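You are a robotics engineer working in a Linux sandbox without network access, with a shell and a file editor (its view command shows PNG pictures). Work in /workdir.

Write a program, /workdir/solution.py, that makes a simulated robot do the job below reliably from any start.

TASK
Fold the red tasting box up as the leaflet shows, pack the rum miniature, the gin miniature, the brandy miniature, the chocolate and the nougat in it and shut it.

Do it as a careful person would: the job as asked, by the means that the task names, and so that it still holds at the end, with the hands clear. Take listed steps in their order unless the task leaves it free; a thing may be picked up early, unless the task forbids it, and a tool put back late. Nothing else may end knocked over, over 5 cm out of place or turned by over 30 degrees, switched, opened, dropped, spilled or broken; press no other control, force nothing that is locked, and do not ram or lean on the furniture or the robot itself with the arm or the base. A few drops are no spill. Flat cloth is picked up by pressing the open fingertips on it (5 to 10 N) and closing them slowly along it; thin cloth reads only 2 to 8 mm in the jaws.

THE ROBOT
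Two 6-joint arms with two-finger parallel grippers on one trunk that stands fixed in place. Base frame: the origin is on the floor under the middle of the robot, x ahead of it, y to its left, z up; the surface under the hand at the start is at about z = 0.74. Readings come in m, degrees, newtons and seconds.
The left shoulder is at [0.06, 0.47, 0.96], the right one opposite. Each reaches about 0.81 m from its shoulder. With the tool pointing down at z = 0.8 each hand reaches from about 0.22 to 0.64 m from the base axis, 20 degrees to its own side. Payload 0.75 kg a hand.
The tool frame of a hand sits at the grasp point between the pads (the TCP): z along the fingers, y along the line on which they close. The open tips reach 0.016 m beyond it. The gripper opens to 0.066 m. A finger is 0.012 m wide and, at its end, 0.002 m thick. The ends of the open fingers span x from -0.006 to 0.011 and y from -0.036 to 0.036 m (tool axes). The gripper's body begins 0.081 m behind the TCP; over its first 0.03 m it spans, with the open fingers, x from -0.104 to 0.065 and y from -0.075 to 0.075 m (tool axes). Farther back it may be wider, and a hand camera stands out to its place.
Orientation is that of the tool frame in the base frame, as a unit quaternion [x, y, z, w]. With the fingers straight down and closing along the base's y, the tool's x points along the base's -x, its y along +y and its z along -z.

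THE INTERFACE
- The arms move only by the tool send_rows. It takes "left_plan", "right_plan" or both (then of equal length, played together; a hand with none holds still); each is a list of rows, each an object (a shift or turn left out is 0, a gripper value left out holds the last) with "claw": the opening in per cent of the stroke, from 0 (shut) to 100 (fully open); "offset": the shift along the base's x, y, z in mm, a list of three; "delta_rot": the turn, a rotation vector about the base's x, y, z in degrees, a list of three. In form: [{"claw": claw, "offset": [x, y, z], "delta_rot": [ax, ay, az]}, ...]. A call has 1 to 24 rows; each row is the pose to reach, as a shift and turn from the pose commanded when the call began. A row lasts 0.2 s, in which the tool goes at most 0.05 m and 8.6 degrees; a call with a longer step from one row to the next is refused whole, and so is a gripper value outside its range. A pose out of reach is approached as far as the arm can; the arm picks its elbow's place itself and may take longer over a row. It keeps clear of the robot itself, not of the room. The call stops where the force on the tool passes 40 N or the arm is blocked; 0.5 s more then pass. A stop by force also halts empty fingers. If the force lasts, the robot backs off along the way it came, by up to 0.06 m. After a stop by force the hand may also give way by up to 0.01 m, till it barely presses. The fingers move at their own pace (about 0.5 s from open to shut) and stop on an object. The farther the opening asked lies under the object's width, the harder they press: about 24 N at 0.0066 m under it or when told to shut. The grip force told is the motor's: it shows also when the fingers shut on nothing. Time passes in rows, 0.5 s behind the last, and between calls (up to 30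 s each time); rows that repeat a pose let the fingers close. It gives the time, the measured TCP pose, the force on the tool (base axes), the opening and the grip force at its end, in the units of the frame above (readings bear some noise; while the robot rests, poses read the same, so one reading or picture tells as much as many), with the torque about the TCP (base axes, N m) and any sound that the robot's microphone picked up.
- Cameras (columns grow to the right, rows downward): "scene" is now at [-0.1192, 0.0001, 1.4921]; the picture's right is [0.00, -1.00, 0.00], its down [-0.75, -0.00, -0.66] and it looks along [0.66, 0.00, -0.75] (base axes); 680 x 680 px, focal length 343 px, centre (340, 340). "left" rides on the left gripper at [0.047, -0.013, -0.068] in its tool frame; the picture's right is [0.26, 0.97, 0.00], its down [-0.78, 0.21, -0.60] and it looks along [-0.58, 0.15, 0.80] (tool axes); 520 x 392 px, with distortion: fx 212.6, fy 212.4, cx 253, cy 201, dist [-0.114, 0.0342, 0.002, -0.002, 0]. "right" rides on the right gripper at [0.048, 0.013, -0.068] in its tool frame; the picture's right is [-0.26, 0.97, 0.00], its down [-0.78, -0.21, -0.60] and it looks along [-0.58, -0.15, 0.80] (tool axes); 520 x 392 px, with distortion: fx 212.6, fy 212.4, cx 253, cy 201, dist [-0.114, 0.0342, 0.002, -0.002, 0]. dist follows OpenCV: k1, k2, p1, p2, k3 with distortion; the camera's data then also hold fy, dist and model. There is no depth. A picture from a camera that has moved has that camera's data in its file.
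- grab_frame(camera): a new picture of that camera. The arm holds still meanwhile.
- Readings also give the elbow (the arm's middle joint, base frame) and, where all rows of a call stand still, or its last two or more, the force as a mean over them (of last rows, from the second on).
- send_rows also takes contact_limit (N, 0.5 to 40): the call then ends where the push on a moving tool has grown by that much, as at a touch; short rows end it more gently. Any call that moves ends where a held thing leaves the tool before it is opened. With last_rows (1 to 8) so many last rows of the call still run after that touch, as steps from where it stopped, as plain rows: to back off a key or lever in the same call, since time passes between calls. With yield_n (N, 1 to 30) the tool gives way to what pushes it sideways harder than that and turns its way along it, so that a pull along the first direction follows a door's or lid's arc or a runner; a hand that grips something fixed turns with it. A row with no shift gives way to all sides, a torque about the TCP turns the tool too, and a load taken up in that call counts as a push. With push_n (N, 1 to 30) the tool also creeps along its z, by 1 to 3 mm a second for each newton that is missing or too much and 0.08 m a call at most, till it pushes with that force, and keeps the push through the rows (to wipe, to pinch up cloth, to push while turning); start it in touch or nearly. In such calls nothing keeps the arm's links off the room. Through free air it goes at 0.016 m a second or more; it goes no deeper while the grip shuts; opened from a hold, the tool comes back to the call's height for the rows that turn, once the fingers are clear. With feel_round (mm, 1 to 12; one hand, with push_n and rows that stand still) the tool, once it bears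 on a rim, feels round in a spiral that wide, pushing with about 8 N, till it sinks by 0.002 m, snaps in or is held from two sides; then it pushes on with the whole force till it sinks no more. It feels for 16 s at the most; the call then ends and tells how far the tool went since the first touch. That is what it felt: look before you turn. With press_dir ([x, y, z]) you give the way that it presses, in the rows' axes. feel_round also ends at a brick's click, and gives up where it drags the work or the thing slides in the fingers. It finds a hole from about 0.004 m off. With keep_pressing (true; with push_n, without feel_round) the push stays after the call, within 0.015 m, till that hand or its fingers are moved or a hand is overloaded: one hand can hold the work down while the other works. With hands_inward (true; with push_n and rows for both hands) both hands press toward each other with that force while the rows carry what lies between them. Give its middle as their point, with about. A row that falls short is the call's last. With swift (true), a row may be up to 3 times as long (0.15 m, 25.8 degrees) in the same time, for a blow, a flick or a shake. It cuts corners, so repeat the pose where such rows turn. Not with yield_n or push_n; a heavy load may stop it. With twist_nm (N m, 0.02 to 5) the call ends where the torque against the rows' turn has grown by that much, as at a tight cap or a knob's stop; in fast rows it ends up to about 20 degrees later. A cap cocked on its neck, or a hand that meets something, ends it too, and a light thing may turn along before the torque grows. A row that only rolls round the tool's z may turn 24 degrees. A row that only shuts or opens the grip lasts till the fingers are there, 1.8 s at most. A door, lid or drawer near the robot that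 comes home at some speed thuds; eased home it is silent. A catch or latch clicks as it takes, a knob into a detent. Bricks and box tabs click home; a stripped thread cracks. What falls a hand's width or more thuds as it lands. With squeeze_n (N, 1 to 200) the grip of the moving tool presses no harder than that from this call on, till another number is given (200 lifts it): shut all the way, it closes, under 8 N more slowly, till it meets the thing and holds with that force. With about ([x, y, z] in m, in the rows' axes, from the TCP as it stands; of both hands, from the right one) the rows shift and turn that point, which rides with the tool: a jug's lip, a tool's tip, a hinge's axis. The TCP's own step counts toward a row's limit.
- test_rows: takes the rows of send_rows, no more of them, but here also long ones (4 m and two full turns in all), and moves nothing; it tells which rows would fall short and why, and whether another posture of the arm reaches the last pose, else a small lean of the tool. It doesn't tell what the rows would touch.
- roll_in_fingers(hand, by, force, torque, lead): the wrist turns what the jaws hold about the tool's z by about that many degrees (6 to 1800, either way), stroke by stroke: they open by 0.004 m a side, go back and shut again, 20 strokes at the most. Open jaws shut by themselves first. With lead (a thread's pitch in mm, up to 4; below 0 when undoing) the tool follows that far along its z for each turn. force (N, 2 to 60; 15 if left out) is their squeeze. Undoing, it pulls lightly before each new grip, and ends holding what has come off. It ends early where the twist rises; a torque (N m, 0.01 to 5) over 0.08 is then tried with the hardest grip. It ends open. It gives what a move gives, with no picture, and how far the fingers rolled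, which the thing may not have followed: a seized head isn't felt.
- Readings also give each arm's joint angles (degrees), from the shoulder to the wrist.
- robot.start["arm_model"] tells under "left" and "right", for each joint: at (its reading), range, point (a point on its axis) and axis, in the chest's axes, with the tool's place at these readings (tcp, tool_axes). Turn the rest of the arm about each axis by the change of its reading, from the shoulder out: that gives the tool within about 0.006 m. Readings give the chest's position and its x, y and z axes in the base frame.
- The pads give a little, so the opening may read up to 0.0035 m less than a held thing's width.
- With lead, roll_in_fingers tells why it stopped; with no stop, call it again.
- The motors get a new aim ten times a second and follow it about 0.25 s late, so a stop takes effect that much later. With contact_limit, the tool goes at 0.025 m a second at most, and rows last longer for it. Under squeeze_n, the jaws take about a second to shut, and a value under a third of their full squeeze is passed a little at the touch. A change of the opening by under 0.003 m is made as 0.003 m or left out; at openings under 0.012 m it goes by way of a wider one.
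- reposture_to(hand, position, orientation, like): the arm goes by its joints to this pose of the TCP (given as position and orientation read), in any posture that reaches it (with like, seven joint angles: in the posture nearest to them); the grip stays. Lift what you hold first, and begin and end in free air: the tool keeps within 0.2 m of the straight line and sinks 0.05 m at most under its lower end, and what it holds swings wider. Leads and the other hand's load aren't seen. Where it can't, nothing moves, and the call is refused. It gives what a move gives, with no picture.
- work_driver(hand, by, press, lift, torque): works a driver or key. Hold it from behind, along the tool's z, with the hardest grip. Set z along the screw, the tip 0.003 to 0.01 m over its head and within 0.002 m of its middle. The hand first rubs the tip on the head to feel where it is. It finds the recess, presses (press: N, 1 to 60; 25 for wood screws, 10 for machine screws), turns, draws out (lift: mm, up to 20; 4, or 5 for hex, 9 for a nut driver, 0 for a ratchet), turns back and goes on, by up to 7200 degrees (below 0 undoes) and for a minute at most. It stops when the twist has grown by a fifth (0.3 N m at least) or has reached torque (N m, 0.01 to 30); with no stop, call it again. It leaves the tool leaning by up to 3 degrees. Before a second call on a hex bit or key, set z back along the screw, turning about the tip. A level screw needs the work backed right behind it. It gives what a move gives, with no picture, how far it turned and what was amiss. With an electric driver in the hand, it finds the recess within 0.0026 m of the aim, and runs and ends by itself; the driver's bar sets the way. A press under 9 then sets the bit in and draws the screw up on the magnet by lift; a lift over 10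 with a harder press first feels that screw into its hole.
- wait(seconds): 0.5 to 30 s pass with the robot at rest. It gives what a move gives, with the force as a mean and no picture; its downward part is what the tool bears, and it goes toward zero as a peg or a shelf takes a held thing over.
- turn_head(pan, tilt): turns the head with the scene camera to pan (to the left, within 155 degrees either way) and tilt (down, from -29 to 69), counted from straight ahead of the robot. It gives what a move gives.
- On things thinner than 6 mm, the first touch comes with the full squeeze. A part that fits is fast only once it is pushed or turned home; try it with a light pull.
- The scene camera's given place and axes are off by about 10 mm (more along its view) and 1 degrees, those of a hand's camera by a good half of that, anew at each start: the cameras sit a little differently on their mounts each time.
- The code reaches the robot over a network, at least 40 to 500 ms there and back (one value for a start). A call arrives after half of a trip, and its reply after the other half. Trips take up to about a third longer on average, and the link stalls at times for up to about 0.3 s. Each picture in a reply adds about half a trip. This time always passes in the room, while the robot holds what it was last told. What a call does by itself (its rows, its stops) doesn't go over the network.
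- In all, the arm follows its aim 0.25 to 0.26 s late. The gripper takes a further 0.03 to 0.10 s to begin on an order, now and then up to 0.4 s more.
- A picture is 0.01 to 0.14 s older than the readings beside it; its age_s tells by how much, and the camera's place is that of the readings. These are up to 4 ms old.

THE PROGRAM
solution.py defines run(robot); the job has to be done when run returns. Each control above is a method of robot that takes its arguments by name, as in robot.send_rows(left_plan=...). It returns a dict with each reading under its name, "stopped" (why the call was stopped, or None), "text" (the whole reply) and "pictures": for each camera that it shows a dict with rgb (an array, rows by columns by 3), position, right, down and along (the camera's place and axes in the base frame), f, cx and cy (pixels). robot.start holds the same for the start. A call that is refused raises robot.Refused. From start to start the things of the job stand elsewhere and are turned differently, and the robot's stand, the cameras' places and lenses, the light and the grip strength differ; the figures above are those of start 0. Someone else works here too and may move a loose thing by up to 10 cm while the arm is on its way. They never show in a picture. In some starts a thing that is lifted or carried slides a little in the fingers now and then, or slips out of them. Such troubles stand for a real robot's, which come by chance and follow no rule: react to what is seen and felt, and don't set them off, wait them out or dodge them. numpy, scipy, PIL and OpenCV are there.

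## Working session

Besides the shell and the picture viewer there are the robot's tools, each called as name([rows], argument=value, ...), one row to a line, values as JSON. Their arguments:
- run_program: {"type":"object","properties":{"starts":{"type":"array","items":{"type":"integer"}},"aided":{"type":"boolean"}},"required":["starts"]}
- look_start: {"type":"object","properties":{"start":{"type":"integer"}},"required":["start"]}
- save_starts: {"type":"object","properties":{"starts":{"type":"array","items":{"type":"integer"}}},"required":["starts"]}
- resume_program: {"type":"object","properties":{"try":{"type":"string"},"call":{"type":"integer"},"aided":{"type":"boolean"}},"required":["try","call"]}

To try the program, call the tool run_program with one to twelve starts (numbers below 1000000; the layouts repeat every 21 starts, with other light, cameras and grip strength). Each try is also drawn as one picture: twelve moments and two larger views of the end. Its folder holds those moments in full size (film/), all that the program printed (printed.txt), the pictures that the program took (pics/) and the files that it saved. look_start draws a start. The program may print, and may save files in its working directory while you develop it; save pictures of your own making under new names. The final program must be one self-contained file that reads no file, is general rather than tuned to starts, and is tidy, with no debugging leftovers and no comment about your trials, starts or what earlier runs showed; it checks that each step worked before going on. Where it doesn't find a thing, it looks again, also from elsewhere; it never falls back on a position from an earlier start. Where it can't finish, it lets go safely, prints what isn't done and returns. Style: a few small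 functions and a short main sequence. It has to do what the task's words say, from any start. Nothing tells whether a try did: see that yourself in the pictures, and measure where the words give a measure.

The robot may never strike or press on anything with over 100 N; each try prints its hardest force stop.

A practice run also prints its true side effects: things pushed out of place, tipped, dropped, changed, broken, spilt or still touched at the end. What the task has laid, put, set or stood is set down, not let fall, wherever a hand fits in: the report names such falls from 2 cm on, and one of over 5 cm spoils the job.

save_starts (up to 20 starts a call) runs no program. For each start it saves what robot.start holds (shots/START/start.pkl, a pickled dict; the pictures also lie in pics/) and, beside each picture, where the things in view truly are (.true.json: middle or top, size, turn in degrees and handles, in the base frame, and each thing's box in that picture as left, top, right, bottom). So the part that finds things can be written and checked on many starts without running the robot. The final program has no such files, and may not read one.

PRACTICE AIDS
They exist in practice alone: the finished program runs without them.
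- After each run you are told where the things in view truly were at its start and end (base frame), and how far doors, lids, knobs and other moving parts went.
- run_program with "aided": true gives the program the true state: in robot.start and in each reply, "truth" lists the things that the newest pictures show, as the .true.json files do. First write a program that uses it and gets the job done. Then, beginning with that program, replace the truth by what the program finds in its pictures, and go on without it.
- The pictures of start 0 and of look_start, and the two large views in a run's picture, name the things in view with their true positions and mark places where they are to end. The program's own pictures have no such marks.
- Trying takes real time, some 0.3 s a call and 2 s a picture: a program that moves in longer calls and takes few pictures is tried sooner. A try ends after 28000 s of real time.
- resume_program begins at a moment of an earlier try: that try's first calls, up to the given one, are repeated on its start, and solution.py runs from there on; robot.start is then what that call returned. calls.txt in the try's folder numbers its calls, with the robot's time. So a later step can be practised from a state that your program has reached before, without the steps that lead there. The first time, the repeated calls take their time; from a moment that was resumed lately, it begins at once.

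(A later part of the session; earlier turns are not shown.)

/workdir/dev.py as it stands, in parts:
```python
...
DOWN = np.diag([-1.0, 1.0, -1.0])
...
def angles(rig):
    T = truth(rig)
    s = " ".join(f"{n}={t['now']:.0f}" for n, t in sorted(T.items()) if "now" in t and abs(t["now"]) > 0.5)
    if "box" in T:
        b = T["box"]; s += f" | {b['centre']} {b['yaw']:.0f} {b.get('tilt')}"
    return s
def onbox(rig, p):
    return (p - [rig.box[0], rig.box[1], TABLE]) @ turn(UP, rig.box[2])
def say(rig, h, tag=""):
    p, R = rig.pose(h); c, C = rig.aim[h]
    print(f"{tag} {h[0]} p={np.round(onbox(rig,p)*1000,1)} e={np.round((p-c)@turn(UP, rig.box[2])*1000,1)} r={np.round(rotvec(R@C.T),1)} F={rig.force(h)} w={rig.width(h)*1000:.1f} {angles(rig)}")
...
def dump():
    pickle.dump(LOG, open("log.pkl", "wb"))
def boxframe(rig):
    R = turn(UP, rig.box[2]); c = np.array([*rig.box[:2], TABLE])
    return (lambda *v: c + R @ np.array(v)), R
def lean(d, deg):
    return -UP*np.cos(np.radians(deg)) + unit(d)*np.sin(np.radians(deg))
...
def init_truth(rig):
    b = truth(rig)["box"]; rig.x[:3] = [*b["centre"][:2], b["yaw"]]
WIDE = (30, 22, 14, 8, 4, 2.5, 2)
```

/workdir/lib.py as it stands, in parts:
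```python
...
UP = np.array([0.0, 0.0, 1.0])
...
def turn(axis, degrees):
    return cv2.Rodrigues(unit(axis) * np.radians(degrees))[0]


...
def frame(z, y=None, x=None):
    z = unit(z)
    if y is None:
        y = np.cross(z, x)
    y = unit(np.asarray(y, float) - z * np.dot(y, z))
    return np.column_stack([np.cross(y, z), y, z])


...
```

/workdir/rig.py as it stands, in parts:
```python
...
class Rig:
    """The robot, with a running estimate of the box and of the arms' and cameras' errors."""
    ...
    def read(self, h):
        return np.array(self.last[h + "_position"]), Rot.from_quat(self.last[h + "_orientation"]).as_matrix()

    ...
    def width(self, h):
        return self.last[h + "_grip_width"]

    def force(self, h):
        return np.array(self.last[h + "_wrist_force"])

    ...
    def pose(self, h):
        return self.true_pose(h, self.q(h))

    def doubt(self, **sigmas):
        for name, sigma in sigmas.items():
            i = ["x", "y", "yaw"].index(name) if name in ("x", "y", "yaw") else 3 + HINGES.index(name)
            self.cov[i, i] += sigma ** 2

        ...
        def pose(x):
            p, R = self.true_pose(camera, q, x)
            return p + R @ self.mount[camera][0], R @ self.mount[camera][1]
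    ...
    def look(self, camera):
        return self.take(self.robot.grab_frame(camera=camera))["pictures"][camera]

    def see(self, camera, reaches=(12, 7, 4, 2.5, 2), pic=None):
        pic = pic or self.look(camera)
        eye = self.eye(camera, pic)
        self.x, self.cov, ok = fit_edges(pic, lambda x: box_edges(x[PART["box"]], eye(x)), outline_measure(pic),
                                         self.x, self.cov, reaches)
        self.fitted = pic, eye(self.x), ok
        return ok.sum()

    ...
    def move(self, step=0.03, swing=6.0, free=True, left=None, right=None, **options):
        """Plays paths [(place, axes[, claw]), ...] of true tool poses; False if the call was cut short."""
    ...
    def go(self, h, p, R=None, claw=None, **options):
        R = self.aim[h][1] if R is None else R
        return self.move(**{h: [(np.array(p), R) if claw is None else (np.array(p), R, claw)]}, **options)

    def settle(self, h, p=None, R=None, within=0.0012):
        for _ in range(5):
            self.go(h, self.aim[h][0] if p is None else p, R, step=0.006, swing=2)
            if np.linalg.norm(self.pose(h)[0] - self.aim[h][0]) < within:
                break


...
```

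run_program(starts=[19], aided=true)

```text
start 19: the program ran to its end; ended at 66 s after 44 calls; force stops 0; side effects: none; picture: runs/016_start19/film.png
truly, at the start (base frame, m): red tasting box middle [0.399, -0.024, 0.741], turned -4.0 degrees; rum miniature middle [0.287, -0.279, 0.75], turned 180.0 degrees; red tasting box inside top [0.399, -0.022, 0.743], turned -4.0 degrees; gin miniature middle [0.404, -0.297, 0.75], turned -104.0 degrees; brandy miniature middle [0.397, -0.482, 0.75], turned -76.0 degrees; chocolate middle [0.364, 0.359, 0.749], turned -86.0 degrees; nougat middle [0.636, 0.298, 0.749], turned -16.0 degrees; red tasting box inner wall middle [0.386, -0.178, 0.741], turned to 0.0 degrees (shut 90.0, open 0.0); red tasting box wall top middle [0.389, -0.152, 0.741], turned to -0.0 degrees (shut 90.0, open 0.0); red tasting box front wall middle [0.391, -0.124, 0.741], turned to -0.0 degrees (shut 90.0, open 0.0); red tasting box left front ear middle [0.265, -0.116, 0.741], turned to -0.0 degrees (shut 90.0, open 0.0); red tasting box right front ear middle [0.516, -0.136, 0.741], turned to -0.0 degrees (shut 90.0, open 0.0); red tasting box left back ear middle [0.281, 0.086, 0.741], turned to 0.0 degrees (shut 90.0, open 0.0); red tasting box left lid wing middle [0.299, 0.184, 0.741], turned to 0.0 degrees (shut 90.0, open 0.0); red tasting box back wall middle [0.406, 0.077, 0.741], turned to -0.0 degrees (shut 90.0, open 0.0); red tasting box lid middle [0.414, 0.172, 0.741], turned to 0.0 degrees (shut 90.0, open 0.0)
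truly, at the end (base frame, m): red tasting box middle [0.398, -0.018, 0.742], turned -5.0 degrees; rum miniature middle [0.287, -0.279, 0.75], turned 180.0 degrees; red tasting box inside top [0.398, -0.016, 0.743], turned -5.0 degrees; gin miniature middle [0.404, -0.297, 0.75], turned -104.0 degrees; brandy miniature middle [0.397, -0.482, 0.75], turned -76.0 degrees; chocolate middle [0.364, 0.359, 0.749], turned -86.0 degrees; nougat middle [0.636, 0.298, 0.749], turned -16.0 degrees; red tasting box right side middle [0.523, -0.029, 0.742], turned to 1.1 degrees (shut 90.0, open 0.0); red tasting box right front ear middle [0.514, -0.131, 0.742], turned to 0.0 degrees (shut 90.0, open 0.0); red tasting box front wall middle [0.39, -0.119, 0.742], turned to 0.0 degrees (shut 90.0, open 0.0); red tasting box wall top middle [0.387, -0.146, 0.742], turned to -0.0 degrees (shut 90.0, open 0.0); red tasting box right back ear middle [0.531, 0.071, 0.742], turned to 0.0 degrees (shut 90.0, open 0.0); red tasting box inner wall middle [0.385, -0.173, 0.742], turned to -0.0 degrees (shut 90.0, open 0.0); red tasting box back wall middle [0.407, 0.082, 0.741], turned to -0.0 degrees (shut 90.0, open 0.0); red tasting box right lid wing middle [0.53, 0.171, 0.742], turned to 0.0 degrees (shut 90.0, open 0.0); red tasting box left side middle [0.273, -0.008, 0.742], turned to 0.0 degrees (shut 90.0, open 0.0)
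truly, parts that move: red tasting box inner wall turns from 90 (shut) to 0 (open) degrees: 0 at the start, 0 to 0 on the way, -0 at the end; red tasting box wall top turns from 90 (shut) to 0 (open) degrees: -0 at the start, -0 to -0 on the way, -0 at the end; red tasting box front wall turns from 90 (shut) to 0 (open) degrees: -0 at the start, -0 to -0 on the way, 0 at the end; red tasting box left front ear turns from 90 (shut) to 0 (open) degrees: -0 at the start, -0 to -0 on the way, 0 at the end; red tasting box right front ear turns from 90 (shut) to 0 (open) degrees: -0 at the start, -0 to -0 on the way, 0 at the end; red tasting box left back ear turns from 90 (shut) to 0 (open) degrees: 0 at the start, 0 to 0 on the way, 0 at the end; red tasting box left lid wing turns from 90 (shut) to 0 (open) degrees: 0 at the start, 0 to 0 on the way, 0 at the end; red tasting box back wall turns from 90 (shut) to 0 (open) degrees: -0 at the start, -0 to -0 on the way, -0 at the end
see1 scene n=363 box=[ 0.4008 -0.0182 -4.3795]  | true  | [0.399, -0.024, 0.741] -4 0
see2 left n=240 box=[ 0.3999 -0.0194 -4.4655]  | true  | [0.399, -0.024, 0.741] -4 0
see3 right n=93 box=[ 0.3978 -0.0213 -4.721 ]  | true  | [0.399, -0.024, 0.741] -4 0
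TRIAL -0.045 2 0.008 25
see4 right n=147 box=[ 0.3981 -0.0237 -5.1477]  | true  | [0.399, -0.024, 0.741] -4 0
see5 right n=160 box=[ 0.3981 -0.0235 -5.1754]  | true  | [0.399, -0.024, 0.741] -4 0
[ 89.2   2.4 155.2   1.2]
[ 89.4   2.4 155.4   0.5]
2.3 0.0611 [ 90.7   2.3 151.8   0.2]
3 1.7 0.0607 [ 90.8   2.8 151.5   4.2] side+=2 | [0.401, -0.022, 0.741] -4 0
6 0.2 0.045 [ 95.9   2.8 140.7   6.3] side+=1 | [0.405, -0.022, 0.741] -4 0
 r p=[117.7 -41.7  64.4] e=[0.1 1.8 1. ] r=[0.  0.1 0.4] F=[ 0.5  0.7 -2.2] w=66.0 side+=1 | [0.399, -0.022, 0.742] -5 0
TRIAL -0.045 3 0.008 25
see6 right n=149 box=[ 0.3991 -0.0213 -5.0781]  | true side+=1 | [0.399, -0.022, 0.742] -5 0
see7 right n=154 box=[ 0.3987 -0.0213 -5.0896]  | true side+=1 | [0.399, -0.022, 0.742] -5 0
[ 91.3   2.6 157.3   2.5]
[ 91.4   2.6 157.2   0.4]
2.5 0.0556 [ 95.2   2.7 150.8  -0. ]
3 2.6 0.0556 [ 95.4   2.6 151.    3.2] side+=4 | [0.401, -0.021, 0.741] -4 0
6 0.2 0.0366 [101.1   2.8 137.6   5.4] side+=1 | [0.405, -0.022, 0.742] -3 0
 r p=[119.2 -42.6  63.2] e=[1.2 0.9 0.4] r=[ 0.3 -0.3  0. ] F=[ 0.5 -0.1 -2.3] w=65.7 side+=1 | [0.398, -0.021, 0.742] -5 0
TRIAL -0.045 3 0.008 25
see8 right n=152 box=[ 0.3966 -0.0216 -5.5713]  | true side+=1 | [0.398, -0.021, 0.742] -5 0
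see9 right n=158 box=[ 0.3963 -0.0214 -5.5999]  | true side+=1 | [0.398, -0.021, 0.742] -5 0
[ 91.5   2.7 157.5   2.3]
[ 91.4   2.3 156.8   0.1]
4.1 0.0607 [ 93.3   2.2 154.   -0.2]
3 1.4 0.0601 [ 93.2   2.8 153.3   3.9] side+=4 | [0.401, -0.019, 0.741] -4 0
6 0.6 0.0414 [ 98.2   2.5 139.5   5.5] side+=1 | [0.403, -0.019, 0.742] -4 0
 r p=[118.4 -42.5  64. ] e=[0.6 1.  1. ] r=[0.  0.1 0.1] F=[ 0.7  0.1 -2.5] w=65.7 side+=1 | [0.398, -0.018, 0.742] -5 0
```

```bash
cd /workdir
cat > e10.py <<'E'
def tips(rig, h, corner=0.0042):
    p, R = rig.pose(h)
    return np.round([onbox(rig, p + R @ [corner, s * rig.width(h) / 2, 0.016]) * 1000 for s in (1, -1)],1).ravel()
def run(robot):
    rig = Rig(robot); init_truth(rig)
    for c in ("scene", "left", "right"):
        rig.see(c, WIDE, robot.start["pictures"][c])
    rig.move(left=[(np.array([0.33,0.4,1.0]), DOWN)], right=[(np.array([0.33,-0.4,1.0]), DOWN)])
    B, RB = boxframe(rig); X, Y = RB[:,0], RB[:,1]
    mid = np.array([0.0042,0,0.016]); out = np.array([0.0042,0.033,0.016])
    Rr = frame(lean(Y,0), x=-Y); Rl = turn(X,-6) @ frame(-UP, y=Y)
    rig.move(right=[(B(0,-0.03,0.05)-Rr@mid, Rr)], left=[(B(0,0.311,0.05)-Rl@out, Rl)])
    rig.see("right", WIDE); rig.see("left", WIDE)
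    B, RB = boxframe(rig); X, Y = RB[:,0], RB[:,1]
    Rr = frame(lean(Y,0), x=-Y); Rl = turn(X,-6) @ frame(-UP, y=Y)
    rig.move(right=[(B(0,-0.03,0.01)-Rr@mid, Rr)], left=[(B(0,0.311,0.012)-Rl@out, Rl)])
    rig.see("right"); rig.see("left")
    rig.go("right", B(0,-0.03,-0.012)-Rr@mid, Rr, free=False, step=0.004); say(rig,"right")
    rig.doubt(x=0.003,y=0.003,yaw=1); rig.see("left")
    B, RB = boxframe(rig); h = "left"
    rig.settle(h, B(0,0.311,0.005)-Rl@out, Rl)
    rig.go(h, B(0,0.311,-0.0015)-Rl@out, Rl, free=False, step=0.002); say(rig,h); print(tips(rig,h))
    p0, R0 = rig.aim[h]
    rig.move(left=[(p0,R0,0)]*5, free=False, squeeze_n=3); print(rig.last["left_grasp_force"], tips(rig,h))
    rig.look(h)
    for z in (4,8,14,20,30,45,60,80,100):
        L = 200; a = np.arcsin(z/L)
        rig.go(h, p0 + UP*z/1000 - Y*L*(1-np.cos(a))/1000, R0, free=False); print(z, rig.last["left_grasp_force"], tips(rig,h), angles(rig))
        if z in (20,60,100): rig.look(h)
        if rig.width(h) < 0.005: break
    rig.look("scene"); print(angles(rig))
    rig.move(left=[(*rig.aim[h],100)]*3, free=False); say(rig,h)
    rig.go(h, rig.aim[h][0]+UP*0.05+Y*0.05); say(rig,h); rig.look(h)
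    dump()
E
./mk e10.py && python3 dry.py 19 | tail -3; python3 -c "import mujoco" 
```

```text
4 0.0 [  6.1 275.   17.2   6.1 275.   17.2]  | [0.399, -0.024, 0.741] -4 0
 | [0.399, -0.024, 0.741] -4 0
dry ok 14 calls
```

run_program(starts=[19], aided=true)

```text
start 19: the program ran to its end; ended at 28 s after 21 calls; force stops 0; side effects: tasting box is still touched; picture: runs/017_start19/film.png
truly, at the start (base frame, m): red tasting box middle [0.399, -0.024, 0.741], turned -4.0 degrees; rum miniature middle [0.287, -0.279, 0.75], turned 180.0 degrees; red tasting box inside top [0.399, -0.022, 0.743], turned -4.0 degrees; gin miniature middle [0.404, -0.297, 0.75], turned -104.0 degrees; brandy miniature middle [0.397, -0.482, 0.75], turned -76.0 degrees; chocolate middle [0.364, 0.359, 0.749], turned -86.0 degrees; nougat middle [0.636, 0.298, 0.749], turned -16.0 degrees; red tasting box inner wall middle [0.386, -0.178, 0.741], turned to 0.0 degrees (shut 90.0, open 0.0); red tasting box wall top middle [0.389, -0.152, 0.741], turned to -0.0 degrees (shut 90.0, open 0.0); red tasting box front wall middle [0.391, -0.124, 0.741], turned to -0.0 degrees (shut 90.0, open 0.0); red tasting box left front ear middle [0.265, -0.116, 0.741], turned to -0.0 degrees (shut 90.0, open 0.0); red tasting box right front ear middle [0.516, -0.136, 0.741], turned to -0.0 degrees (shut 90.0, open 0.0); red tasting box left back ear middle [0.281, 0.086, 0.741], turned to 0.0 degrees (shut 90.0, open 0.0); red tasting box left lid wing middle [0.299, 0.184, 0.741], turned to 0.0 degrees (shut 90.0, open 0.0); red tasting box back wall middle [0.406, 0.077, 0.741], turned to -0.0 degrees (shut 90.0, open 0.0); red tasting box lid middle [0.414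, 0.172, 0.741], turned to 0.0 degrees (shut 90.0, open 0.0)
truly, at the end (base frame, m): red tasting box middle [0.405, -0.017, 0.741], turned -4.0 degrees; rum miniature middle [0.287, -0.279, 0.75], turned 180.0 degrees; red tasting box inside top [0.405, -0.015, 0.743], turned -4.0 degrees; gin miniature middle [0.404, -0.297, 0.75], turned -104.0 degrees; brandy miniature middle [0.397, -0.482, 0.75], turned -76.0 degrees; chocolate middle [0.364, 0.359, 0.749], turned -86.0 degrees; nougat middle [0.636, 0.298, 0.749], turned -16.0 degrees; red tasting box front wall middle [0.397, -0.117, 0.742], turned to 0.0 degrees (shut 90.0, open 0.0); red tasting box lid flap middle [0.426, 0.27, 0.742], turned to -0.0 degrees (shut 90.0, open 0.0); red tasting box wall top middle [0.395, -0.144, 0.742], turned to -0.0 degrees (shut 90.0, open 0.0); red tasting box inner wall middle [0.393, -0.171, 0.742], turned to -0.0 degrees (shut 90.0, open 0.0); red tasting box left side middle [0.279, -0.007, 0.742], turned to 0.0 degrees (shut 90.0, open 0.0); red tasting box back wall middle [0.412, 0.084, 0.741], turned to 0.0 degrees (shut 90.0, open 0.0); red tasting box right side middle [0.53, -0.026, 0.742], turned to 0.0 degrees (shut 90.0, open 0.0); red tasting box left front ear middle [0.272, -0.109, 0.742], turned to 0.0 degrees (shut 90.0, open 0.0); red tasting box lid middle [0.419, 0.179, 0.742], turned to 0.0 degrees (shut 90.0, open 0.0)
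truly, parts that move: red tasting box inner wall turns from 90 (shut) to 0 (open) degrees: 0 at the start, 0 to 0 on the way, -0 at the end; red tasting box wall top turns from 90 (shut) to 0 (open) degrees: -0 at the start, -0 to -0 on the way, -0 at the end; red tasting box front wall turns from 90 (shut) to 0 (open) degrees: -0 at the start, -0 to -0 on the way, 0 at the end; red tasting box left front ear turns from 90 (shut) to 0 (open) degrees: -0 at the start, -0 to -0 on the way, 0 at the end; red tasting box right front ear turns from 90 (shut) to 0 (open) degrees: -0 at the start, -0 to -0 on the way, -0 at the end; red tasting box left back ear turns from 90 (shut) to 0 (open) degrees: 0 at the start, 0 to 0 on the way, 0 at the end; red tasting box left lid wing turns from 90 (shut) to 0 (open) degrees: 0 at the start, 0 to 0 on the way, 0 at the end; red tasting box back wall turns from 90 (shut) to 0 (open) degrees: -0 at the start, -0 to -0 on the way, 0 at the end
see1 scene n=363 box=[ 0.4008 -0.0182 -4.3795]  | true  | [0.399, -0.024, 0.741] -4 0
see2 left n=240 box=[ 0.3999 -0.0194 -4.4655]  | true  | [0.399, -0.024, 0.741] -4 0
see3 right n=93 box=[ 0.3978 -0.0213 -4.721 ]  | true  | [0.399, -0.024, 0.741] -4 0
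see4 right n=167 box=[ 0.3959 -0.0239 -5.2046]  | true  | [0.399, -0.024, 0.741] -4 0
see5 left n=80 box=[ 0.3936 -0.023  -4.8604]  | true  | [0.399, -0.024, 0.741] -4 0
see6 right n=130 box=[ 0.3934 -0.0232 -4.8844]  | true  | [0.399, -0.024, 0.741] -4 0
see7 left n=85 box=[ 0.3933 -0.0231 -4.8676]  | true  | [0.399, -0.024, 0.741] -4 0
 r p=[  1.2 -22.1  18.5] e=[ 0.9  3.6 14.5] r=[ 0.5  0.1 -0.1] F=[-7.6 -9.9 20.3] w=66.0  | [0.404, -0.018, 0.741] -4 0
see8 left n=27 box=[ 0.3951 -0.0221 -5.669 ]  | true  | [0.404, -0.017, 0.741] -4 0
 l p=[  8.2 279.2  21.8] e=[ 3.6 -0.7  3.9] r=[-0.2 -0.7 -0.1] F=[-2.3  2.   8.3] w=66.0  | [0.404, -0.017, 0.741] -4 0
[  3.8 310.2   2.3   4.6 244.6   9.4]
0.0 [  3.7 277.3   3.1   3.7 277.2   3.2]
4 0.1 [  4.3 277.    9.3   4.3 276.9   9.3]  | [0.405, -0.017, 0.741] -4 0
 | [0.405, -0.017, 0.741] -4 0
 l p=[  8.6 279.2  25.6] e=[ 4.  -0.7  3.7] r=[-0.2 -0.7 -0.1] F=[ 2.7 -1.2 -1.1] w=65.8  | [0.405, -0.017, 0.741] -4 0
 l p=[  4.1 331.7  73.5] e=[0.1 1.8 1.7] r=[-0.  -0.  -0.4] F=[ 4.4 -0.7 -1.8] w=65.8  | [0.405, -0.017, 0.741] -4 0
```

```bash
cd /workdir && sed -i -e 's/B(0,-0.03,-0.012)/B(0,-0.03,-0.005)/; s/rig.doubt(x=0.003,y=0.003,yaw=1); rig.see("left")/rig.doubt(x=0.006,y=0.006,yaw=1); rig.see("left", WIDE); rig.see("right", WIDE)/' e10.py && ./mk e10.py
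```

```text
(no output)
```

run_program(starts=[19], aided=true)

```text
start 19: the program ran to its end; ended at 37 s after 34 calls; force stops 0; side effects: tasting box is still touched; picture: runs/018_start19/film.png
truly, at the start (base frame, m): red tasting box middle [0.399, -0.024, 0.741], turned -4.0 degrees; rum miniature middle [0.287, -0.279, 0.75], turned 180.0 degrees; red tasting box inside top [0.399, -0.022, 0.743], turned -4.0 degrees; gin miniature middle [0.404, -0.297, 0.75], turned -104.0 degrees; brandy miniature middle [0.397, -0.482, 0.75], turned -76.0 degrees; chocolate middle [0.364, 0.359, 0.749], turned -86.0 degrees; nougat middle [0.636, 0.298, 0.749], turned -16.0 degrees; red tasting box inner wall middle [0.386, -0.178, 0.741], turned to 0.0 degrees (shut 90.0, open 0.0); red tasting box wall top middle [0.389, -0.152, 0.741], turned to -0.0 degrees (shut 90.0, open 0.0); red tasting box front wall middle [0.391, -0.124, 0.741], turned to -0.0 degrees (shut 90.0, open 0.0); red tasting box left front ear middle [0.265, -0.116, 0.741], turned to -0.0 degrees (shut 90.0, open 0.0); red tasting box right front ear middle [0.516, -0.136, 0.741], turned to -0.0 degrees (shut 90.0, open 0.0); red tasting box left back ear middle [0.281, 0.086, 0.741], turned to 0.0 degrees (shut 90.0, open 0.0); red tasting box left lid wing middle [0.299, 0.184, 0.741], turned to 0.0 degrees (shut 90.0, open 0.0); red tasting box back wall middle [0.406, 0.077, 0.741], turned to -0.0 degrees (shut 90.0, open 0.0); red tasting box lid middle [0.414, 0.172, 0.741], turned to 0.0 degrees (shut 90.0, open 0.0)
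truly, at the end (base frame, m): red tasting box middle [0.404, -0.022, 0.741], turned -6.0 degrees; rum miniature middle [0.287, -0.279, 0.75], turned 180.0 degrees; red tasting box inside top [0.404, -0.02, 0.743], turned -6.0 degrees; gin miniature middle [0.404, -0.297, 0.75], turned -104.0 degrees; brandy miniature middle [0.397, -0.482, 0.75], turned -76.0 degrees; chocolate middle [0.364, 0.359, 0.749], turned -86.0 degrees; nougat middle [0.636, 0.298, 0.749], turned -16.0 degrees; red tasting box front wall middle [0.394, -0.122, 0.742], turned to 0.2 degrees (shut 90.0, open 0.0); red tasting box wall top middle [0.391, -0.149, 0.742], turned to -0.0 degrees (shut 90.0, open 0.0); red tasting box inner wall middle [0.388, -0.176, 0.742], turned to -0.0 degrees (shut 90.0, open 0.0); red tasting box left side middle [0.279, -0.009, 0.742], turned to 0.0 degrees (shut 90.0, open 0.0); red tasting box back wall middle [0.414, 0.079, 0.741], turned to -0.0 degrees (shut 90.0, open 0.0); red tasting box right side middle [0.529, -0.034, 0.742], turned to 0.0 degrees (shut 90.0, open 0.0); red tasting box left front ear middle [0.269, -0.111, 0.742], turned to 0.1 degrees (shut 90.0, open 0.0); red tasting box right front ear middle [0.519, -0.136, 0.742], turned to 0.1 degrees (shut 90.0, open 0.0); red tasting box lid flap middle [0.433, 0.264, 0.746], turned to 0.8 degrees (shut 90.0, open 0.0)
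truly, parts that move: red tasting box inner wall turns from 90 (shut) to 0 (open) degrees: 0 at the start, 0 to 0 on the way, -0 at the end; red tasting box wall top turns from 90 (shut) to 0 (open) degrees: -0 at the start, -0 to -0 on the way, -0 at the end; red tasting box front wall turns from 90 (shut) to 0 (open) degrees: -0 at the start, -0 to 0.2 on the way, 0.2 at the end; red tasting box left front ear turns from 90 (shut) to 0 (open) degrees: -0 at the start, -0 to 0.1 on the way, 0.1 at the end; red tasting box right front ear turns from 90 (shut) to 0 (open) degrees: -0 at the start, -0 to 0.1 on the way, 0.1 at the end; red tasting box left back ear turns from 90 (shut) to 0 (open) degrees: 0 at the start, 0 to 0 on the way, 0 at the end; red tasting box left lid wing turns from 90 (shut) to 0 (open) degrees: 0 at the start, 0 to 0 on the way, 0 at the end; red tasting box back wall turns from 90 (shut) to 0 (open) degrees: -0 at the start, -0 to 12.2 on the way, -0 at the end
see1 scene n=363 box=[ 0.4008 -0.0182 -4.3795]  | true  | [0.399, -0.024, 0.741] -4 0
see2 left n=240 box=[ 0.3999 -0.0194 -4.4655]  | true  | [0.399, -0.024, 0.741] -4 0
see3 right n=93 box=[ 0.3978 -0.0213 -4.721 ]  | true  | [0.399, -0.024, 0.741] -4 0
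see4 right n=162 box=[ 0.3958 -0.0238 -5.2301]  | true  | [0.399, -0.024, 0.741] -4 0
see5 left n=81 box=[ 0.3935 -0.0231 -4.8877]  | true  | [0.399, -0.024, 0.741] -4 0
see6 right n=134 box=[ 0.3934 -0.0232 -4.8937]  | true  | [0.399, -0.024, 0.741] -4 0
see7 left n=86 box=[ 0.3933 -0.0232 -4.8746]  | true  | [0.399, -0.024, 0.741] -4 0
 r p=[ -0.1 -26.8  18.5] e=[-0.3 -1.1  7.5] r=[-0.1  0.3 -0. ] F=[-6.8 -8.7 15. ] w=65.5  | [0.402, -0.021, 0.741] -4 0
see8 left n=82 box=[ 0.3962 -0.0201 -4.7649]  | true  | [0.402, -0.021, 0.741] -4 0
see9 right n=135 box=[ 0.3962 -0.0203 -4.8032]  | true  | [0.402, -0.021, 0.741] -4 0
 l p=[  0.9 280.9  18.8] e=[-3.3  1.   1. ] r=[ 0.1  0.3 -0.2] F=[-1.4  2.6  9.9] w=66.0  | [0.402, -0.02, 0.741] -4 0
[ -3.3 312.   -0.5  -3.5 246.4   6.4]
2.4 [ -3.1 311.7  -0.7  -2.8 261.5   4.3]
4 1.6 [ -3.5 308.2   1.6  -3.1 269.    5.1]  | [0.402, -0.02, 0.741] -4 0
8 2.9 [ -2.9 307.6   4.7  -2.6 270.8   7.9] back=1 lid=1 | [0.402, -0.02, 0.741] -4 0
14 3.0 [ -1.2 307.5  11.9  -0.8 270.6  15.1] back=2 lid=2 | [0.403, -0.02, 0.741] -5 0
20 3.8 [  0.4 306.8  17.8   0.6 269.8  21.2] back=2 lid=3 | [0.403, -0.021, 0.741] -5 0
30 2.5 [  2.  305.4  28.4   2.3 268.7  31.9] back=4 lid=4 | [0.403, -0.021, 0.741] -5 0
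45 2.4 [  2.7 303.1  43.9   3.3 266.5  47.3] back=6 lid=6 | [0.403, -0.021, 0.741] -5 0
60 2.5 [  3.3 299.1  58.8   3.8 262.6  62.1] back=8 flap=1 lid=9 | [0.404, -0.021, 0.741] -5 0
80 2.3 [  5.1 292.3  79.7   5.7 255.5  82.9] back=10 flap=2 lid=12 | [0.404, -0.022, 0.741] -6 0
100 2.4 [  5.5 282.5 100.7   6.1 245.7 103.8] back=12 flap=3 lid=17 | [0.404, -0.022, 0.741] -6 0
back=12 flap=3 lid=17 | [0.404, -0.022, 0.741] -6 0
 l p=[  6.  252.2 119.8] e=[ 1.8 -0.8  1.9] r=[ 0.3 -0.4 -0.1] F=[ 0.5 -0.7 -2.2] w=65.8 flap=1 lid=2 | [0.404, -0.022, 0.741] -6 0
 l p=[  6.5 304.3 169.5] e=[2.3 1.2 1.6] r=[ 0.1 -0.2  0.3] F=[ 5.  -2.8 -0.4] w=65.8 flap=1 | [0.404, -0.022, 0.741] -6 0
```

```bash
cd /workdir
cat > e11.py <<'E'
def tips(rig, h, corner=0.0042):
    p, R = rig.pose(h)
    t = np.array([onbox(rig, p + R @ [corner, s * rig.width(h) / 2, 0.016])[::2] * 1000 for s in (1, -1)])
    return np.round(t[np.argsort(abs(t[:,0]))],1).ravel()
def trial(rig, h, y, sq, press, ln, steps, s=-1):
    print("TRIAL", y, sq, press, ln)
    B, RB = boxframe(rig); X, Y = RB[:,0], RB[:,1]
    R = frame(lean(Y, ln), x=-Y)
    mid = np.array([0.0042,0,0.016])
    rig.go(h, B(s*0.119,y,0.04)-R@mid, R, 100); rig.doubt(x=0.01,y=0.01,yaw=2); rig.see(h, WIDE)
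    B, RB = boxframe(rig)
    rig.go(h, B(s*0.119,y,0.015)-R@mid, R); rig.see(h)
    B, RB = boxframe(rig); X, Y = RB[:,0], RB[:,1]
    R = turn(s*Y, 1.0) @ frame(lean(Y, ln), x=-Y)
    rig.settle(h, B(s*0.119,y,0.008)-R@mid, R)
    rig.go(h, B(s*0.119,y,-press)-R@mid, R, free=False, step=0.003)
    piv = B(s*0.086,y,-press)
    for k in range(4):
        t = tips(rig,h); print(t)
        gap = 2.05 - (t[1]-t[3])
        if gap < 0.2: break
        p0, R0 = rig.aim[h]; T = turn(s*Y, np.degrees(gap/66))
        rig.go(h, piv+T@(p0-piv), T@R0, free=False)
    p0, R0 = rig.aim[h]
    rig.move(right=[(p0,R0,0)]*5, free=False, squeeze_n=sq); print(rig.last["right_grasp_force"], rig.width(h), tips(rig,h))
    rig.look(h)
    for aa in steps:
        rig.move(right=[(piv+turn(s*Y,-a)@(p0-piv), turn(s*Y,-a)@R0) for a in aa], free=False); print(aa[-1], rig.last["right_grasp_force"], rig.width(h), tips(rig,h), rig.force(h), angles(rig))
        if rig.width(h) < 0.045: break
    rig.look(h)
    rig.move(right=[(*rig.aim[h],100)]*3, free=False)
    rig.go(h, rig.aim[h][0]+UP*0.05); say(rig,h)
def run(robot):
    rig = Rig(robot); init_truth(rig)
    for c in ("scene", "left", "right"):
        rig.see(c, WIDE, robot.start["pictures"][c])
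    rig.move(left=[(np.array([0.33,0.4,1.0]), DOWN)], right=[(np.array([0.33,-0.4,1.0]), DOWN)])
    S = [(2,),(4,),(6,),(9,),(12,),(16,),(20,),(25,),(30,)]
    trial(rig, "right", -0.03, 3, 0.007, 0, S)
    trial(rig, "right", -0.03, 5, 0.010, 0, S)
    dump()
E
./mk e11.py && python3 dry.py 19 | tail -1
```

```text
dry ok 27 calls
```

run_program(starts=[19], aided=true)

```text
start 19: the program ran to its end; ended at 52 s after 40 calls; force stops 0; side effects: none; picture: runs/019_start19/film.png
truly, at the start (base frame, m): red tasting box middle [0.399, -0.024, 0.741], turned -4.0 degrees; rum miniature middle [0.287, -0.279, 0.75], turned 180.0 degrees; red tasting box inside top [0.399, -0.022, 0.743], turned -4.0 degrees; gin miniature middle [0.404, -0.297, 0.75], turned -104.0 degrees; brandy miniature middle [0.397, -0.482, 0.75], turned -76.0 degrees; chocolate middle [0.364, 0.359, 0.749], turned -86.0 degrees; nougat middle [0.636, 0.298, 0.749], turned -16.0 degrees; red tasting box inner wall middle [0.386, -0.178, 0.741], turned to 0.0 degrees (shut 90.0, open 0.0); red tasting box wall top middle [0.389, -0.152, 0.741], turned to -0.0 degrees (shut 90.0, open 0.0); red tasting box front wall middle [0.391, -0.124, 0.741], turned to -0.0 degrees (shut 90.0, open 0.0); red tasting box left front ear middle [0.265, -0.116, 0.741], turned to -0.0 degrees (shut 90.0, open 0.0); red tasting box right front ear middle [0.516, -0.136, 0.741], turned to -0.0 degrees (shut 90.0, open 0.0); red tasting box left back ear middle [0.281, 0.086, 0.741], turned to 0.0 degrees (shut 90.0, open 0.0); red tasting box left lid wing middle [0.299, 0.184, 0.741], turned to 0.0 degrees (shut 90.0, open 0.0); red tasting box back wall middle [0.406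, 0.077, 0.741], turned to -0.0 degrees (shut 90.0, open 0.0); red tasting box lid middle [0.414, 0.172, 0.741], turned to 0.0 degrees (shut 90.0, open 0.0)
truly, at the end (base frame, m): red tasting box middle [0.395, -0.018, 0.742], turned -6.0 degrees; rum miniature middle [0.287, -0.279, 0.75], turned 180.0 degrees; red tasting box inside top [0.396, -0.016, 0.743], turned -6.0 degrees; gin miniature middle [0.404, -0.297, 0.75], turned -104.0 degrees; brandy miniature middle [0.397, -0.482, 0.75], turned -76.0 degrees; chocolate middle [0.364, 0.359, 0.749], turned -86.0 degrees; nougat middle [0.636, 0.298, 0.749], turned -16.0 degrees; red tasting box left side middle [0.27, -0.006, 0.742], turned to 0.1 degrees (shut 90.0, open 0.0); red tasting box left front ear middle [0.261, -0.108, 0.742], turned to 0.0 degrees (shut 90.0, open 0.0); red tasting box front wall middle [0.386, -0.118, 0.742], turned to 0.0 degrees (shut 90.0, open 0.0); red tasting box left back ear middle [0.28, 0.094, 0.742], turned to 0.0 degrees (shut 90.0, open 0.0); red tasting box wall top middle [0.383, -0.145, 0.742], turned to -0.0 degrees (shut 90.0, open 0.0); red tasting box inner wall middle [0.381, -0.172, 0.742], turned to -0.0 degrees (shut 90.0, open 0.0); red tasting box back wall middle [0.405, 0.083, 0.742], turned to 0.0 degrees (shut 90.0, open 0.0); red tasting box left lid wing middle [0.3, 0.192, 0.742], turned to 0.0 degrees (shut 90.0, open 0.0); red tasting box right side middle [0.521, -0.03, 0.742], turned to 0.0 degrees (shut 90.0, open 0.0)
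truly, parts that move: red tasting box inner wall turns from 90 (shut) to 0 (open) degrees: 0 at the start, 0 to 0 on the way, -0 at the end; red tasting box wall top turns from 90 (shut) to 0 (open) degrees: -0 at the start, -0 to -0 on the way, -0 at the end; red tasting box front wall turns from 90 (shut) to 0 (open) degrees: -0 at the start, -0 to -0 on the way, 0 at the end; red tasting box left front ear turns from 90 (shut) to 0 (open) degrees: -0 at the start, -0 to -0 on the way, 0 at the end; red tasting box right front ear turns from 90 (shut) to 0 (open) degrees: -0 at the start, -0 to -0 on the way, -0 at the end; red tasting box left back ear turns from 90 (shut) to 0 (open) degrees: 0 at the start, 0 to 0 on the way, 0 at the end; red tasting box left lid wing turns from 90 (shut) to 0 (open) degrees: 0 at the start, 0 to 0 on the way, 0 at the end; red tasting box back wall turns from 90 (shut) to 0 (open) degrees: -0 at the start, -0 to -0 on the way, 0 at the end
see1 scene n=363 box=[ 0.4008 -0.0182 -4.3795]  | true  | [0.399, -0.024, 0.741] -4 0
see2 left n=240 box=[ 0.3999 -0.0194 -4.4655]  | true  | [0.399, -0.024, 0.741] -4 0
see3 right n=93 box=[ 0.3978 -0.0213 -4.721 ]  | true  | [0.399, -0.024, 0.741] -4 0
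TRIAL -0.03 3 0.007 0
see4 right n=199 box=[ 0.3996 -0.0306 -5.331 ]  | true  | [0.399, -0.024, 0.741] -4 0
see5 right n=194 box=[ 0.3998 -0.0306 -5.3351]  | true  | [0.399, -0.024, 0.741] -4 0
[ -84.2    2.8 -149.8    1.5]
[ -83.9    2.8 -149.7    1. ]
[ -83.9    2.9 -149.7    0.5]
4.4 0.0643 [ -84.5    3.  -148.7    0.5]
2 4.0 0.0642 [ -84.5    2.9 -148.7    2.6] [-4.1 -7.2 11.2] side-=2 | [0.399, -0.022, 0.741] -5 0
4 3.5 0.064 [ -84.5    3.1 -148.5    4.9] [-2.9 -6.7 12.5] side-=5 | [0.399, -0.022, 0.741] -5 0
6 3.3 0.064 [ -84.6    3.2 -148.5    7.3] [-4.3 -6.6 13.1] side-=8 | [0.399, -0.022, 0.741] -5 0
9 0.1 0.0627 [ -85.     3.6 -147.3   11. ] [-2.3 -5.9 13. ]  | [0.399, -0.022, 0.741] -5 0
12 0.4 0.0475 [ -88.2    3.8 -135.    11.7] [ 0.2 -3.6  7.7]  | [0.397, -0.022, 0.741] -5 0
16 0.3 0.0362 [ -93.8    4.1 -129.    12.7] [-1.5 -2.1  6. ]  | [0.393, -0.023, 0.741] -5 0
 r p=[-112.9  -23.5   67.4] e=[1.1 2.3 0.2] r=[-0.2  0.2 -0.3] F=[ 0.   0.5 -2.9] w=66.0  | [0.395, -0.022, 0.742] -5 0
TRIAL -0.03 5 0.01 0
see6 right n=198 box=[ 0.3962 -0.0289 -5.8742]  | true  | [0.395, -0.022, 0.742] -5 0
see7 right n=190 box=[ 0.3961 -0.0291 -5.9085]  | true  | [0.395, -0.022, 0.742] -5 0
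[ -84.4    2.6 -149.9    1. ]
[ -84.     2.6 -149.7    0.2]
6.1 0.0611 [ -86.6    2.5 -147.7    0.5]
2 5.9 0.0611 [ -86.6    2.7 -147.7    3. ] [-4.  -7.9 15.5] side-=3 | [0.397, -0.019, 0.741] -5 0
4 6.1 0.0609 [ -86.7    2.9 -147.5    5.2] [-3.8 -6.8 15.8] side-=6 | [0.397, -0.019, 0.741] -5 0
6 5.7 0.0607 [ -86.7    3.1 -147.3    7.3] [-4.6 -8.2 17.9] side-=8 | [0.397, -0.019, 0.741] -5 0
9 4.9 0.0606 [ -86.9    3.5 -147.1   11.1] [-3.3 -5.8 14.2] side-=12 | [0.397, -0.019, 0.741] -5 0
12 0.0 0.0524 [ -88.1    3.7 -139.7   12.9] [-2.5 -4.8 11.5]  | [0.396, -0.019, 0.741] -5 0
16 0.6 0.0347 [ -93.6    4.  -127.3   12.5] [-0.1 -3.   9.1]  | [0.392, -0.02, 0.741] -6 0
 r p=[-113.2  -24.4   65.3] e=[0.6 1.4 1. ] r=[-0.3  0.1 -0.6] F=[ 0.8  0.  -2.8] w=65.8  | [0.395, -0.018, 0.742] -6 0
```

```bash
cd /workdir
python3 - <<'E'
s=open('/workdir/e11.py').read()
s=s.replace('''    trial(rig, "right", -0.03, 3, 0.007, 0, S)
    trial(rig, "right", -0.03, 5, 0.010, 0, S)
''','''    S = [(4,),(8,),(12,),(15,),(18,),(21,),(24,),(28,),(32,),(36,)]
    trial(rig, "right", -0.03, 10, 0.016, 0, S)
    trial(rig, "right", -0.03, 14, 0.022, 0, S)
''').replace("if rig.width(h) < 0.045: break","if rig.last['right_grasp_force'] < 2: break")
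open('/workdir/e12.py','w').write(s)
E
./mk e12.py && python3 dry.py 19 | tail -1
```

```text
dry ok 29 calls
```

run_program(starts=[19], aided=true)

```text
start 19: the program ran to its end; ended at 63 s after 45 calls; force stops 0; side effects: none; picture: runs/020_start19/film.png
truly, at the start (base frame, m): red tasting box middle [0.399, -0.024, 0.741], turned -4.0 degrees; rum miniature middle [0.287, -0.279, 0.75], turned 180.0 degrees; red tasting box inside top [0.399, -0.022, 0.743], turned -4.0 degrees; gin miniature middle [0.404, -0.297, 0.75], turned -104.0 degrees; brandy miniature middle [0.397, -0.482, 0.75], turned -76.0 degrees; chocolate middle [0.364, 0.359, 0.749], turned -86.0 degrees; nougat middle [0.636, 0.298, 0.749], turned -16.0 degrees; red tasting box inner wall middle [0.386, -0.178, 0.741], turned to 0.0 degrees (shut 90.0, open 0.0); red tasting box wall top middle [0.389, -0.152, 0.741], turned to -0.0 degrees (shut 90.0, open 0.0); red tasting box front wall middle [0.391, -0.124, 0.741], turned to -0.0 degrees (shut 90.0, open 0.0); red tasting box left front ear middle [0.265, -0.116, 0.741], turned to -0.0 degrees (shut 90.0, open 0.0); red tasting box right front ear middle [0.516, -0.136, 0.741], turned to -0.0 degrees (shut 90.0, open 0.0); red tasting box left back ear middle [0.281, 0.086, 0.741], turned to 0.0 degrees (shut 90.0, open 0.0); red tasting box left lid wing middle [0.299, 0.184, 0.741], turned to 0.0 degrees (shut 90.0, open 0.0); red tasting box back wall middle [0.406, 0.077, 0.741], turned to -0.0 degrees (shut 90.0, open 0.0); red tasting box lid middle [0.414, 0.172, 0.741], turned to 0.0 degrees (shut 90.0, open 0.0)
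truly, at the end (base frame, m): red tasting box middle [0.41, -0.012, 0.742], turned -4.0 degrees; rum miniature middle [0.287, -0.279, 0.75], turned 180.0 degrees; red tasting box inside top [0.41, -0.01, 0.743], turned -4.0 degrees; gin miniature middle [0.404, -0.297, 0.75], turned -104.0 degrees; brandy miniature middle [0.397, -0.482, 0.75], turned -76.0 degrees; chocolate middle [0.364, 0.359, 0.749], turned -86.0 degrees; nougat middle [0.636, 0.298, 0.749], turned -16.0 degrees; red tasting box left side middle [0.286, -0.003, 0.75], turned to 21.6 degrees (shut 90.0, open 0.0); red tasting box left front ear middle [0.278, -0.105, 0.75], turned to 0.0 degrees (shut 90.0, open 0.0); red tasting box front wall middle [0.402, -0.112, 0.742], turned to 0.0 degrees (shut 90.0, open 0.0); red tasting box left back ear middle [0.294, 0.097, 0.75], turned to 0.0 degrees (shut 90.0, open 0.0); red tasting box wall top middle [0.4, -0.14, 0.742], turned to -0.0 degrees (shut 90.0, open 0.0); red tasting box inner wall middle [0.398, -0.166, 0.742], turned to -0.0 degrees (shut 90.0, open 0.0); red tasting box back wall middle [0.417, 0.089, 0.742], turned to -0.0 degrees (shut 90.0, open 0.0); red tasting box left lid wing middle [0.309, 0.195, 0.742], turned to 0.0 degrees (shut 90.0, open 0.0); red tasting box right side middle [0.535, -0.021, 0.742], turned to 0.0 degrees (shut 90.0, open 0.0)
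truly, parts that move: red tasting box inner wall turns from 90 (shut) to 0 (open) degrees: 0 at the start, 0 to 0 on the way, -0 at the end; red tasting box wall top turns from 90 (shut) to 0 (open) degrees: -0 at the start, -0 to -0 on the way, -0 at the end; red tasting box front wall turns from 90 (shut) to 0 (open) degrees: -0 at the start, -0 to 0.1 on the way, 0 at the end; red tasting box left front ear turns from 90 (shut) to 0 (open) degrees: -0 at the start, -0 to -0 on the way, 0 at the end; red tasting box right front ear turns from 90 (shut) to 0 (open) degrees: -0 at the start, -0 to -0 on the way, -0 at the end; red tasting box left back ear turns from 90 (shut) to 0 (open) degrees: 0 at the start, 0 to 0 on the way, 0 at the end; red tasting box left lid wing turns from 90 (shut) to 0 (open) degrees: 0 at the start, 0 to 0 on the way, 0 at the end; red tasting box back wall turns from 90 (shut) to 0 (open) degrees: -0 at the start, -0 to -0 on the way, -0 at the end
7.9    0.8]
9.0 0.0621 [ -82.4    2.9 -144.5    0.9]
4 7.3 0.0619 [ -82.4    3.2 -144.2    5.6] [-5.1 -9.8 23.1] side-=6 | [0.404, -0.015, 0.741] -5 0
8 7.7 0.0616 [ -82.7    3.4 -144.     9.8] [-4.3 -8.7 22.4] side-=10 | [0.404, -0.015, 0.741] -5 0
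12 8.6 0.0611 [ -82.7    3.8 -142.8   15. ] [-3.4 -6.1 21.7] side-=16 | [0.404, -0.015, 0.741] -5 0
15 8.3 0.0607 [ -82.6    4.1 -141.8   17.9] [-3.2 -5.7 18.8] side-=20 | [0.404, -0.015, 0.741] -5 0
18 7.8 0.0604 [ -82.9    4.1 -140.8   21.1] [-3.1 -5.3 21.8] side-=24 | [0.404, -0.015, 0.741] -5 0
21 8.3 0.06 [ -82.7    4.3 -139.2   24.4] [-2.2 -5.5 19.2] side-=28 | [0.404, -0.015, 0.741] -5 0
24 8.4 0.0594 [ -82.8    4.7 -137.7   27.5] [-2.3 -2.9 18.7] side-=32 | [0.404, -0.015, 0.741] -5 0
28 7.6 0.0552 [ -86.8    5.1 -136.    30.2] [-1.2 -2.6 19.1] side-=35 | [0.404, -0.015, 0.741] -5 0
32 0.0 0.0417 [ -90.6    5.3 -126.5   26.6] [ 1.9  2.1 12. ] side-=14 | [0.402, -0.015, 0.741] -5 0
 r p=[-106.2  -27.2   61.2] e=[-0.4 -1.4 -4. ] r=[-1.2  0.5 -0.5] F=[-0.5  0.2 -4. ] w=65.8 side-=14 | [0.402, -0.018, 0.742] -5 0
TRIAL -0.03 14 0.022 0
see6 right n=171 box=[ 0.403  -0.0241 -5.4962]  | true side-=14 | [0.402, -0.018, 0.742] -5 0
see7 right n=152 box=[ 0.4029 -0.0247 -5.5292]  | true side-=14 | [0.402, -0.018, 0.742] -5 0
[ -81.5    2.4 -146.8   -0. ]
12.0 0.0611 [ -81.5    2.4 -142.5   -0.1]
4 14.5 0.0606 [ -81.4    2.9 -142.     4.8] [-5.8 -9.4 25.5] side-=19 | [0.407, -0.008, 0.741] -5 0
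8 12.8 0.0601 [ -81.8    3.1 -141.6    8.9] [-4.7 -8.6 25.9] side-=24 | [0.407, -0.008, 0.741] -5 0
12 12.2 0.0571 [ -83.8    3.4 -140.1   13.2] [-4.9 -7.8 24.4] side-=30 | [0.407, -0.008, 0.741] -5 0
15 11.0 0.0514 [ -89.8    3.9 -139.8   15.6] [-4.3 -4.  21.1] side-=33 | [0.407, -0.008, 0.741] -5 0
18 13.4 0.0437 [ -98.2    3.9 -140.    16.6] [-3.4 -4.9 22.4] side-=34 | [0.407, -0.008, 0.741] -5 0
21 13.1 0.0435 [ -98.2    4.2 -139.2   18.5] [-5.1 -4.2 21.9] side-=36 | [0.407, -0.008, 0.741] -5 0
24 12.9 0.0435 [ -98.2    4.3 -138.4   20.8] [-4.7 -4.7 21.3] side-=39 | [0.407, -0.008, 0.741] -5 0
28 12.9 0.0433 [ -97.9    5.  -136.7   24.1] [-5.1 -3.1 20.2] side-=43 | [0.407, -0.008, 0.741] -5 0
32 12.9 0.0433 [ -97.6    5.  -134.9   27. ] [-2.5 -1.3 20.1] side-=48 | [0.407, -0.008, 0.741] -5 0
36 11.9 0.0432 [ -97.8    5.6 -133.3   30.2] [-2.4  0.1 18.4] side-=52 | [0.407, -0.008, 0.741] -5 0
 r p=[-102.   -26.8   58. ] e=[ 1.5 -1.  -2.6] r=[-1.2 -0.1 -0.8] F=[ 4.8  6.3 -2.1] w=66.0 side-=22 | [0.41, -0.012, 0.742] -4 0
```

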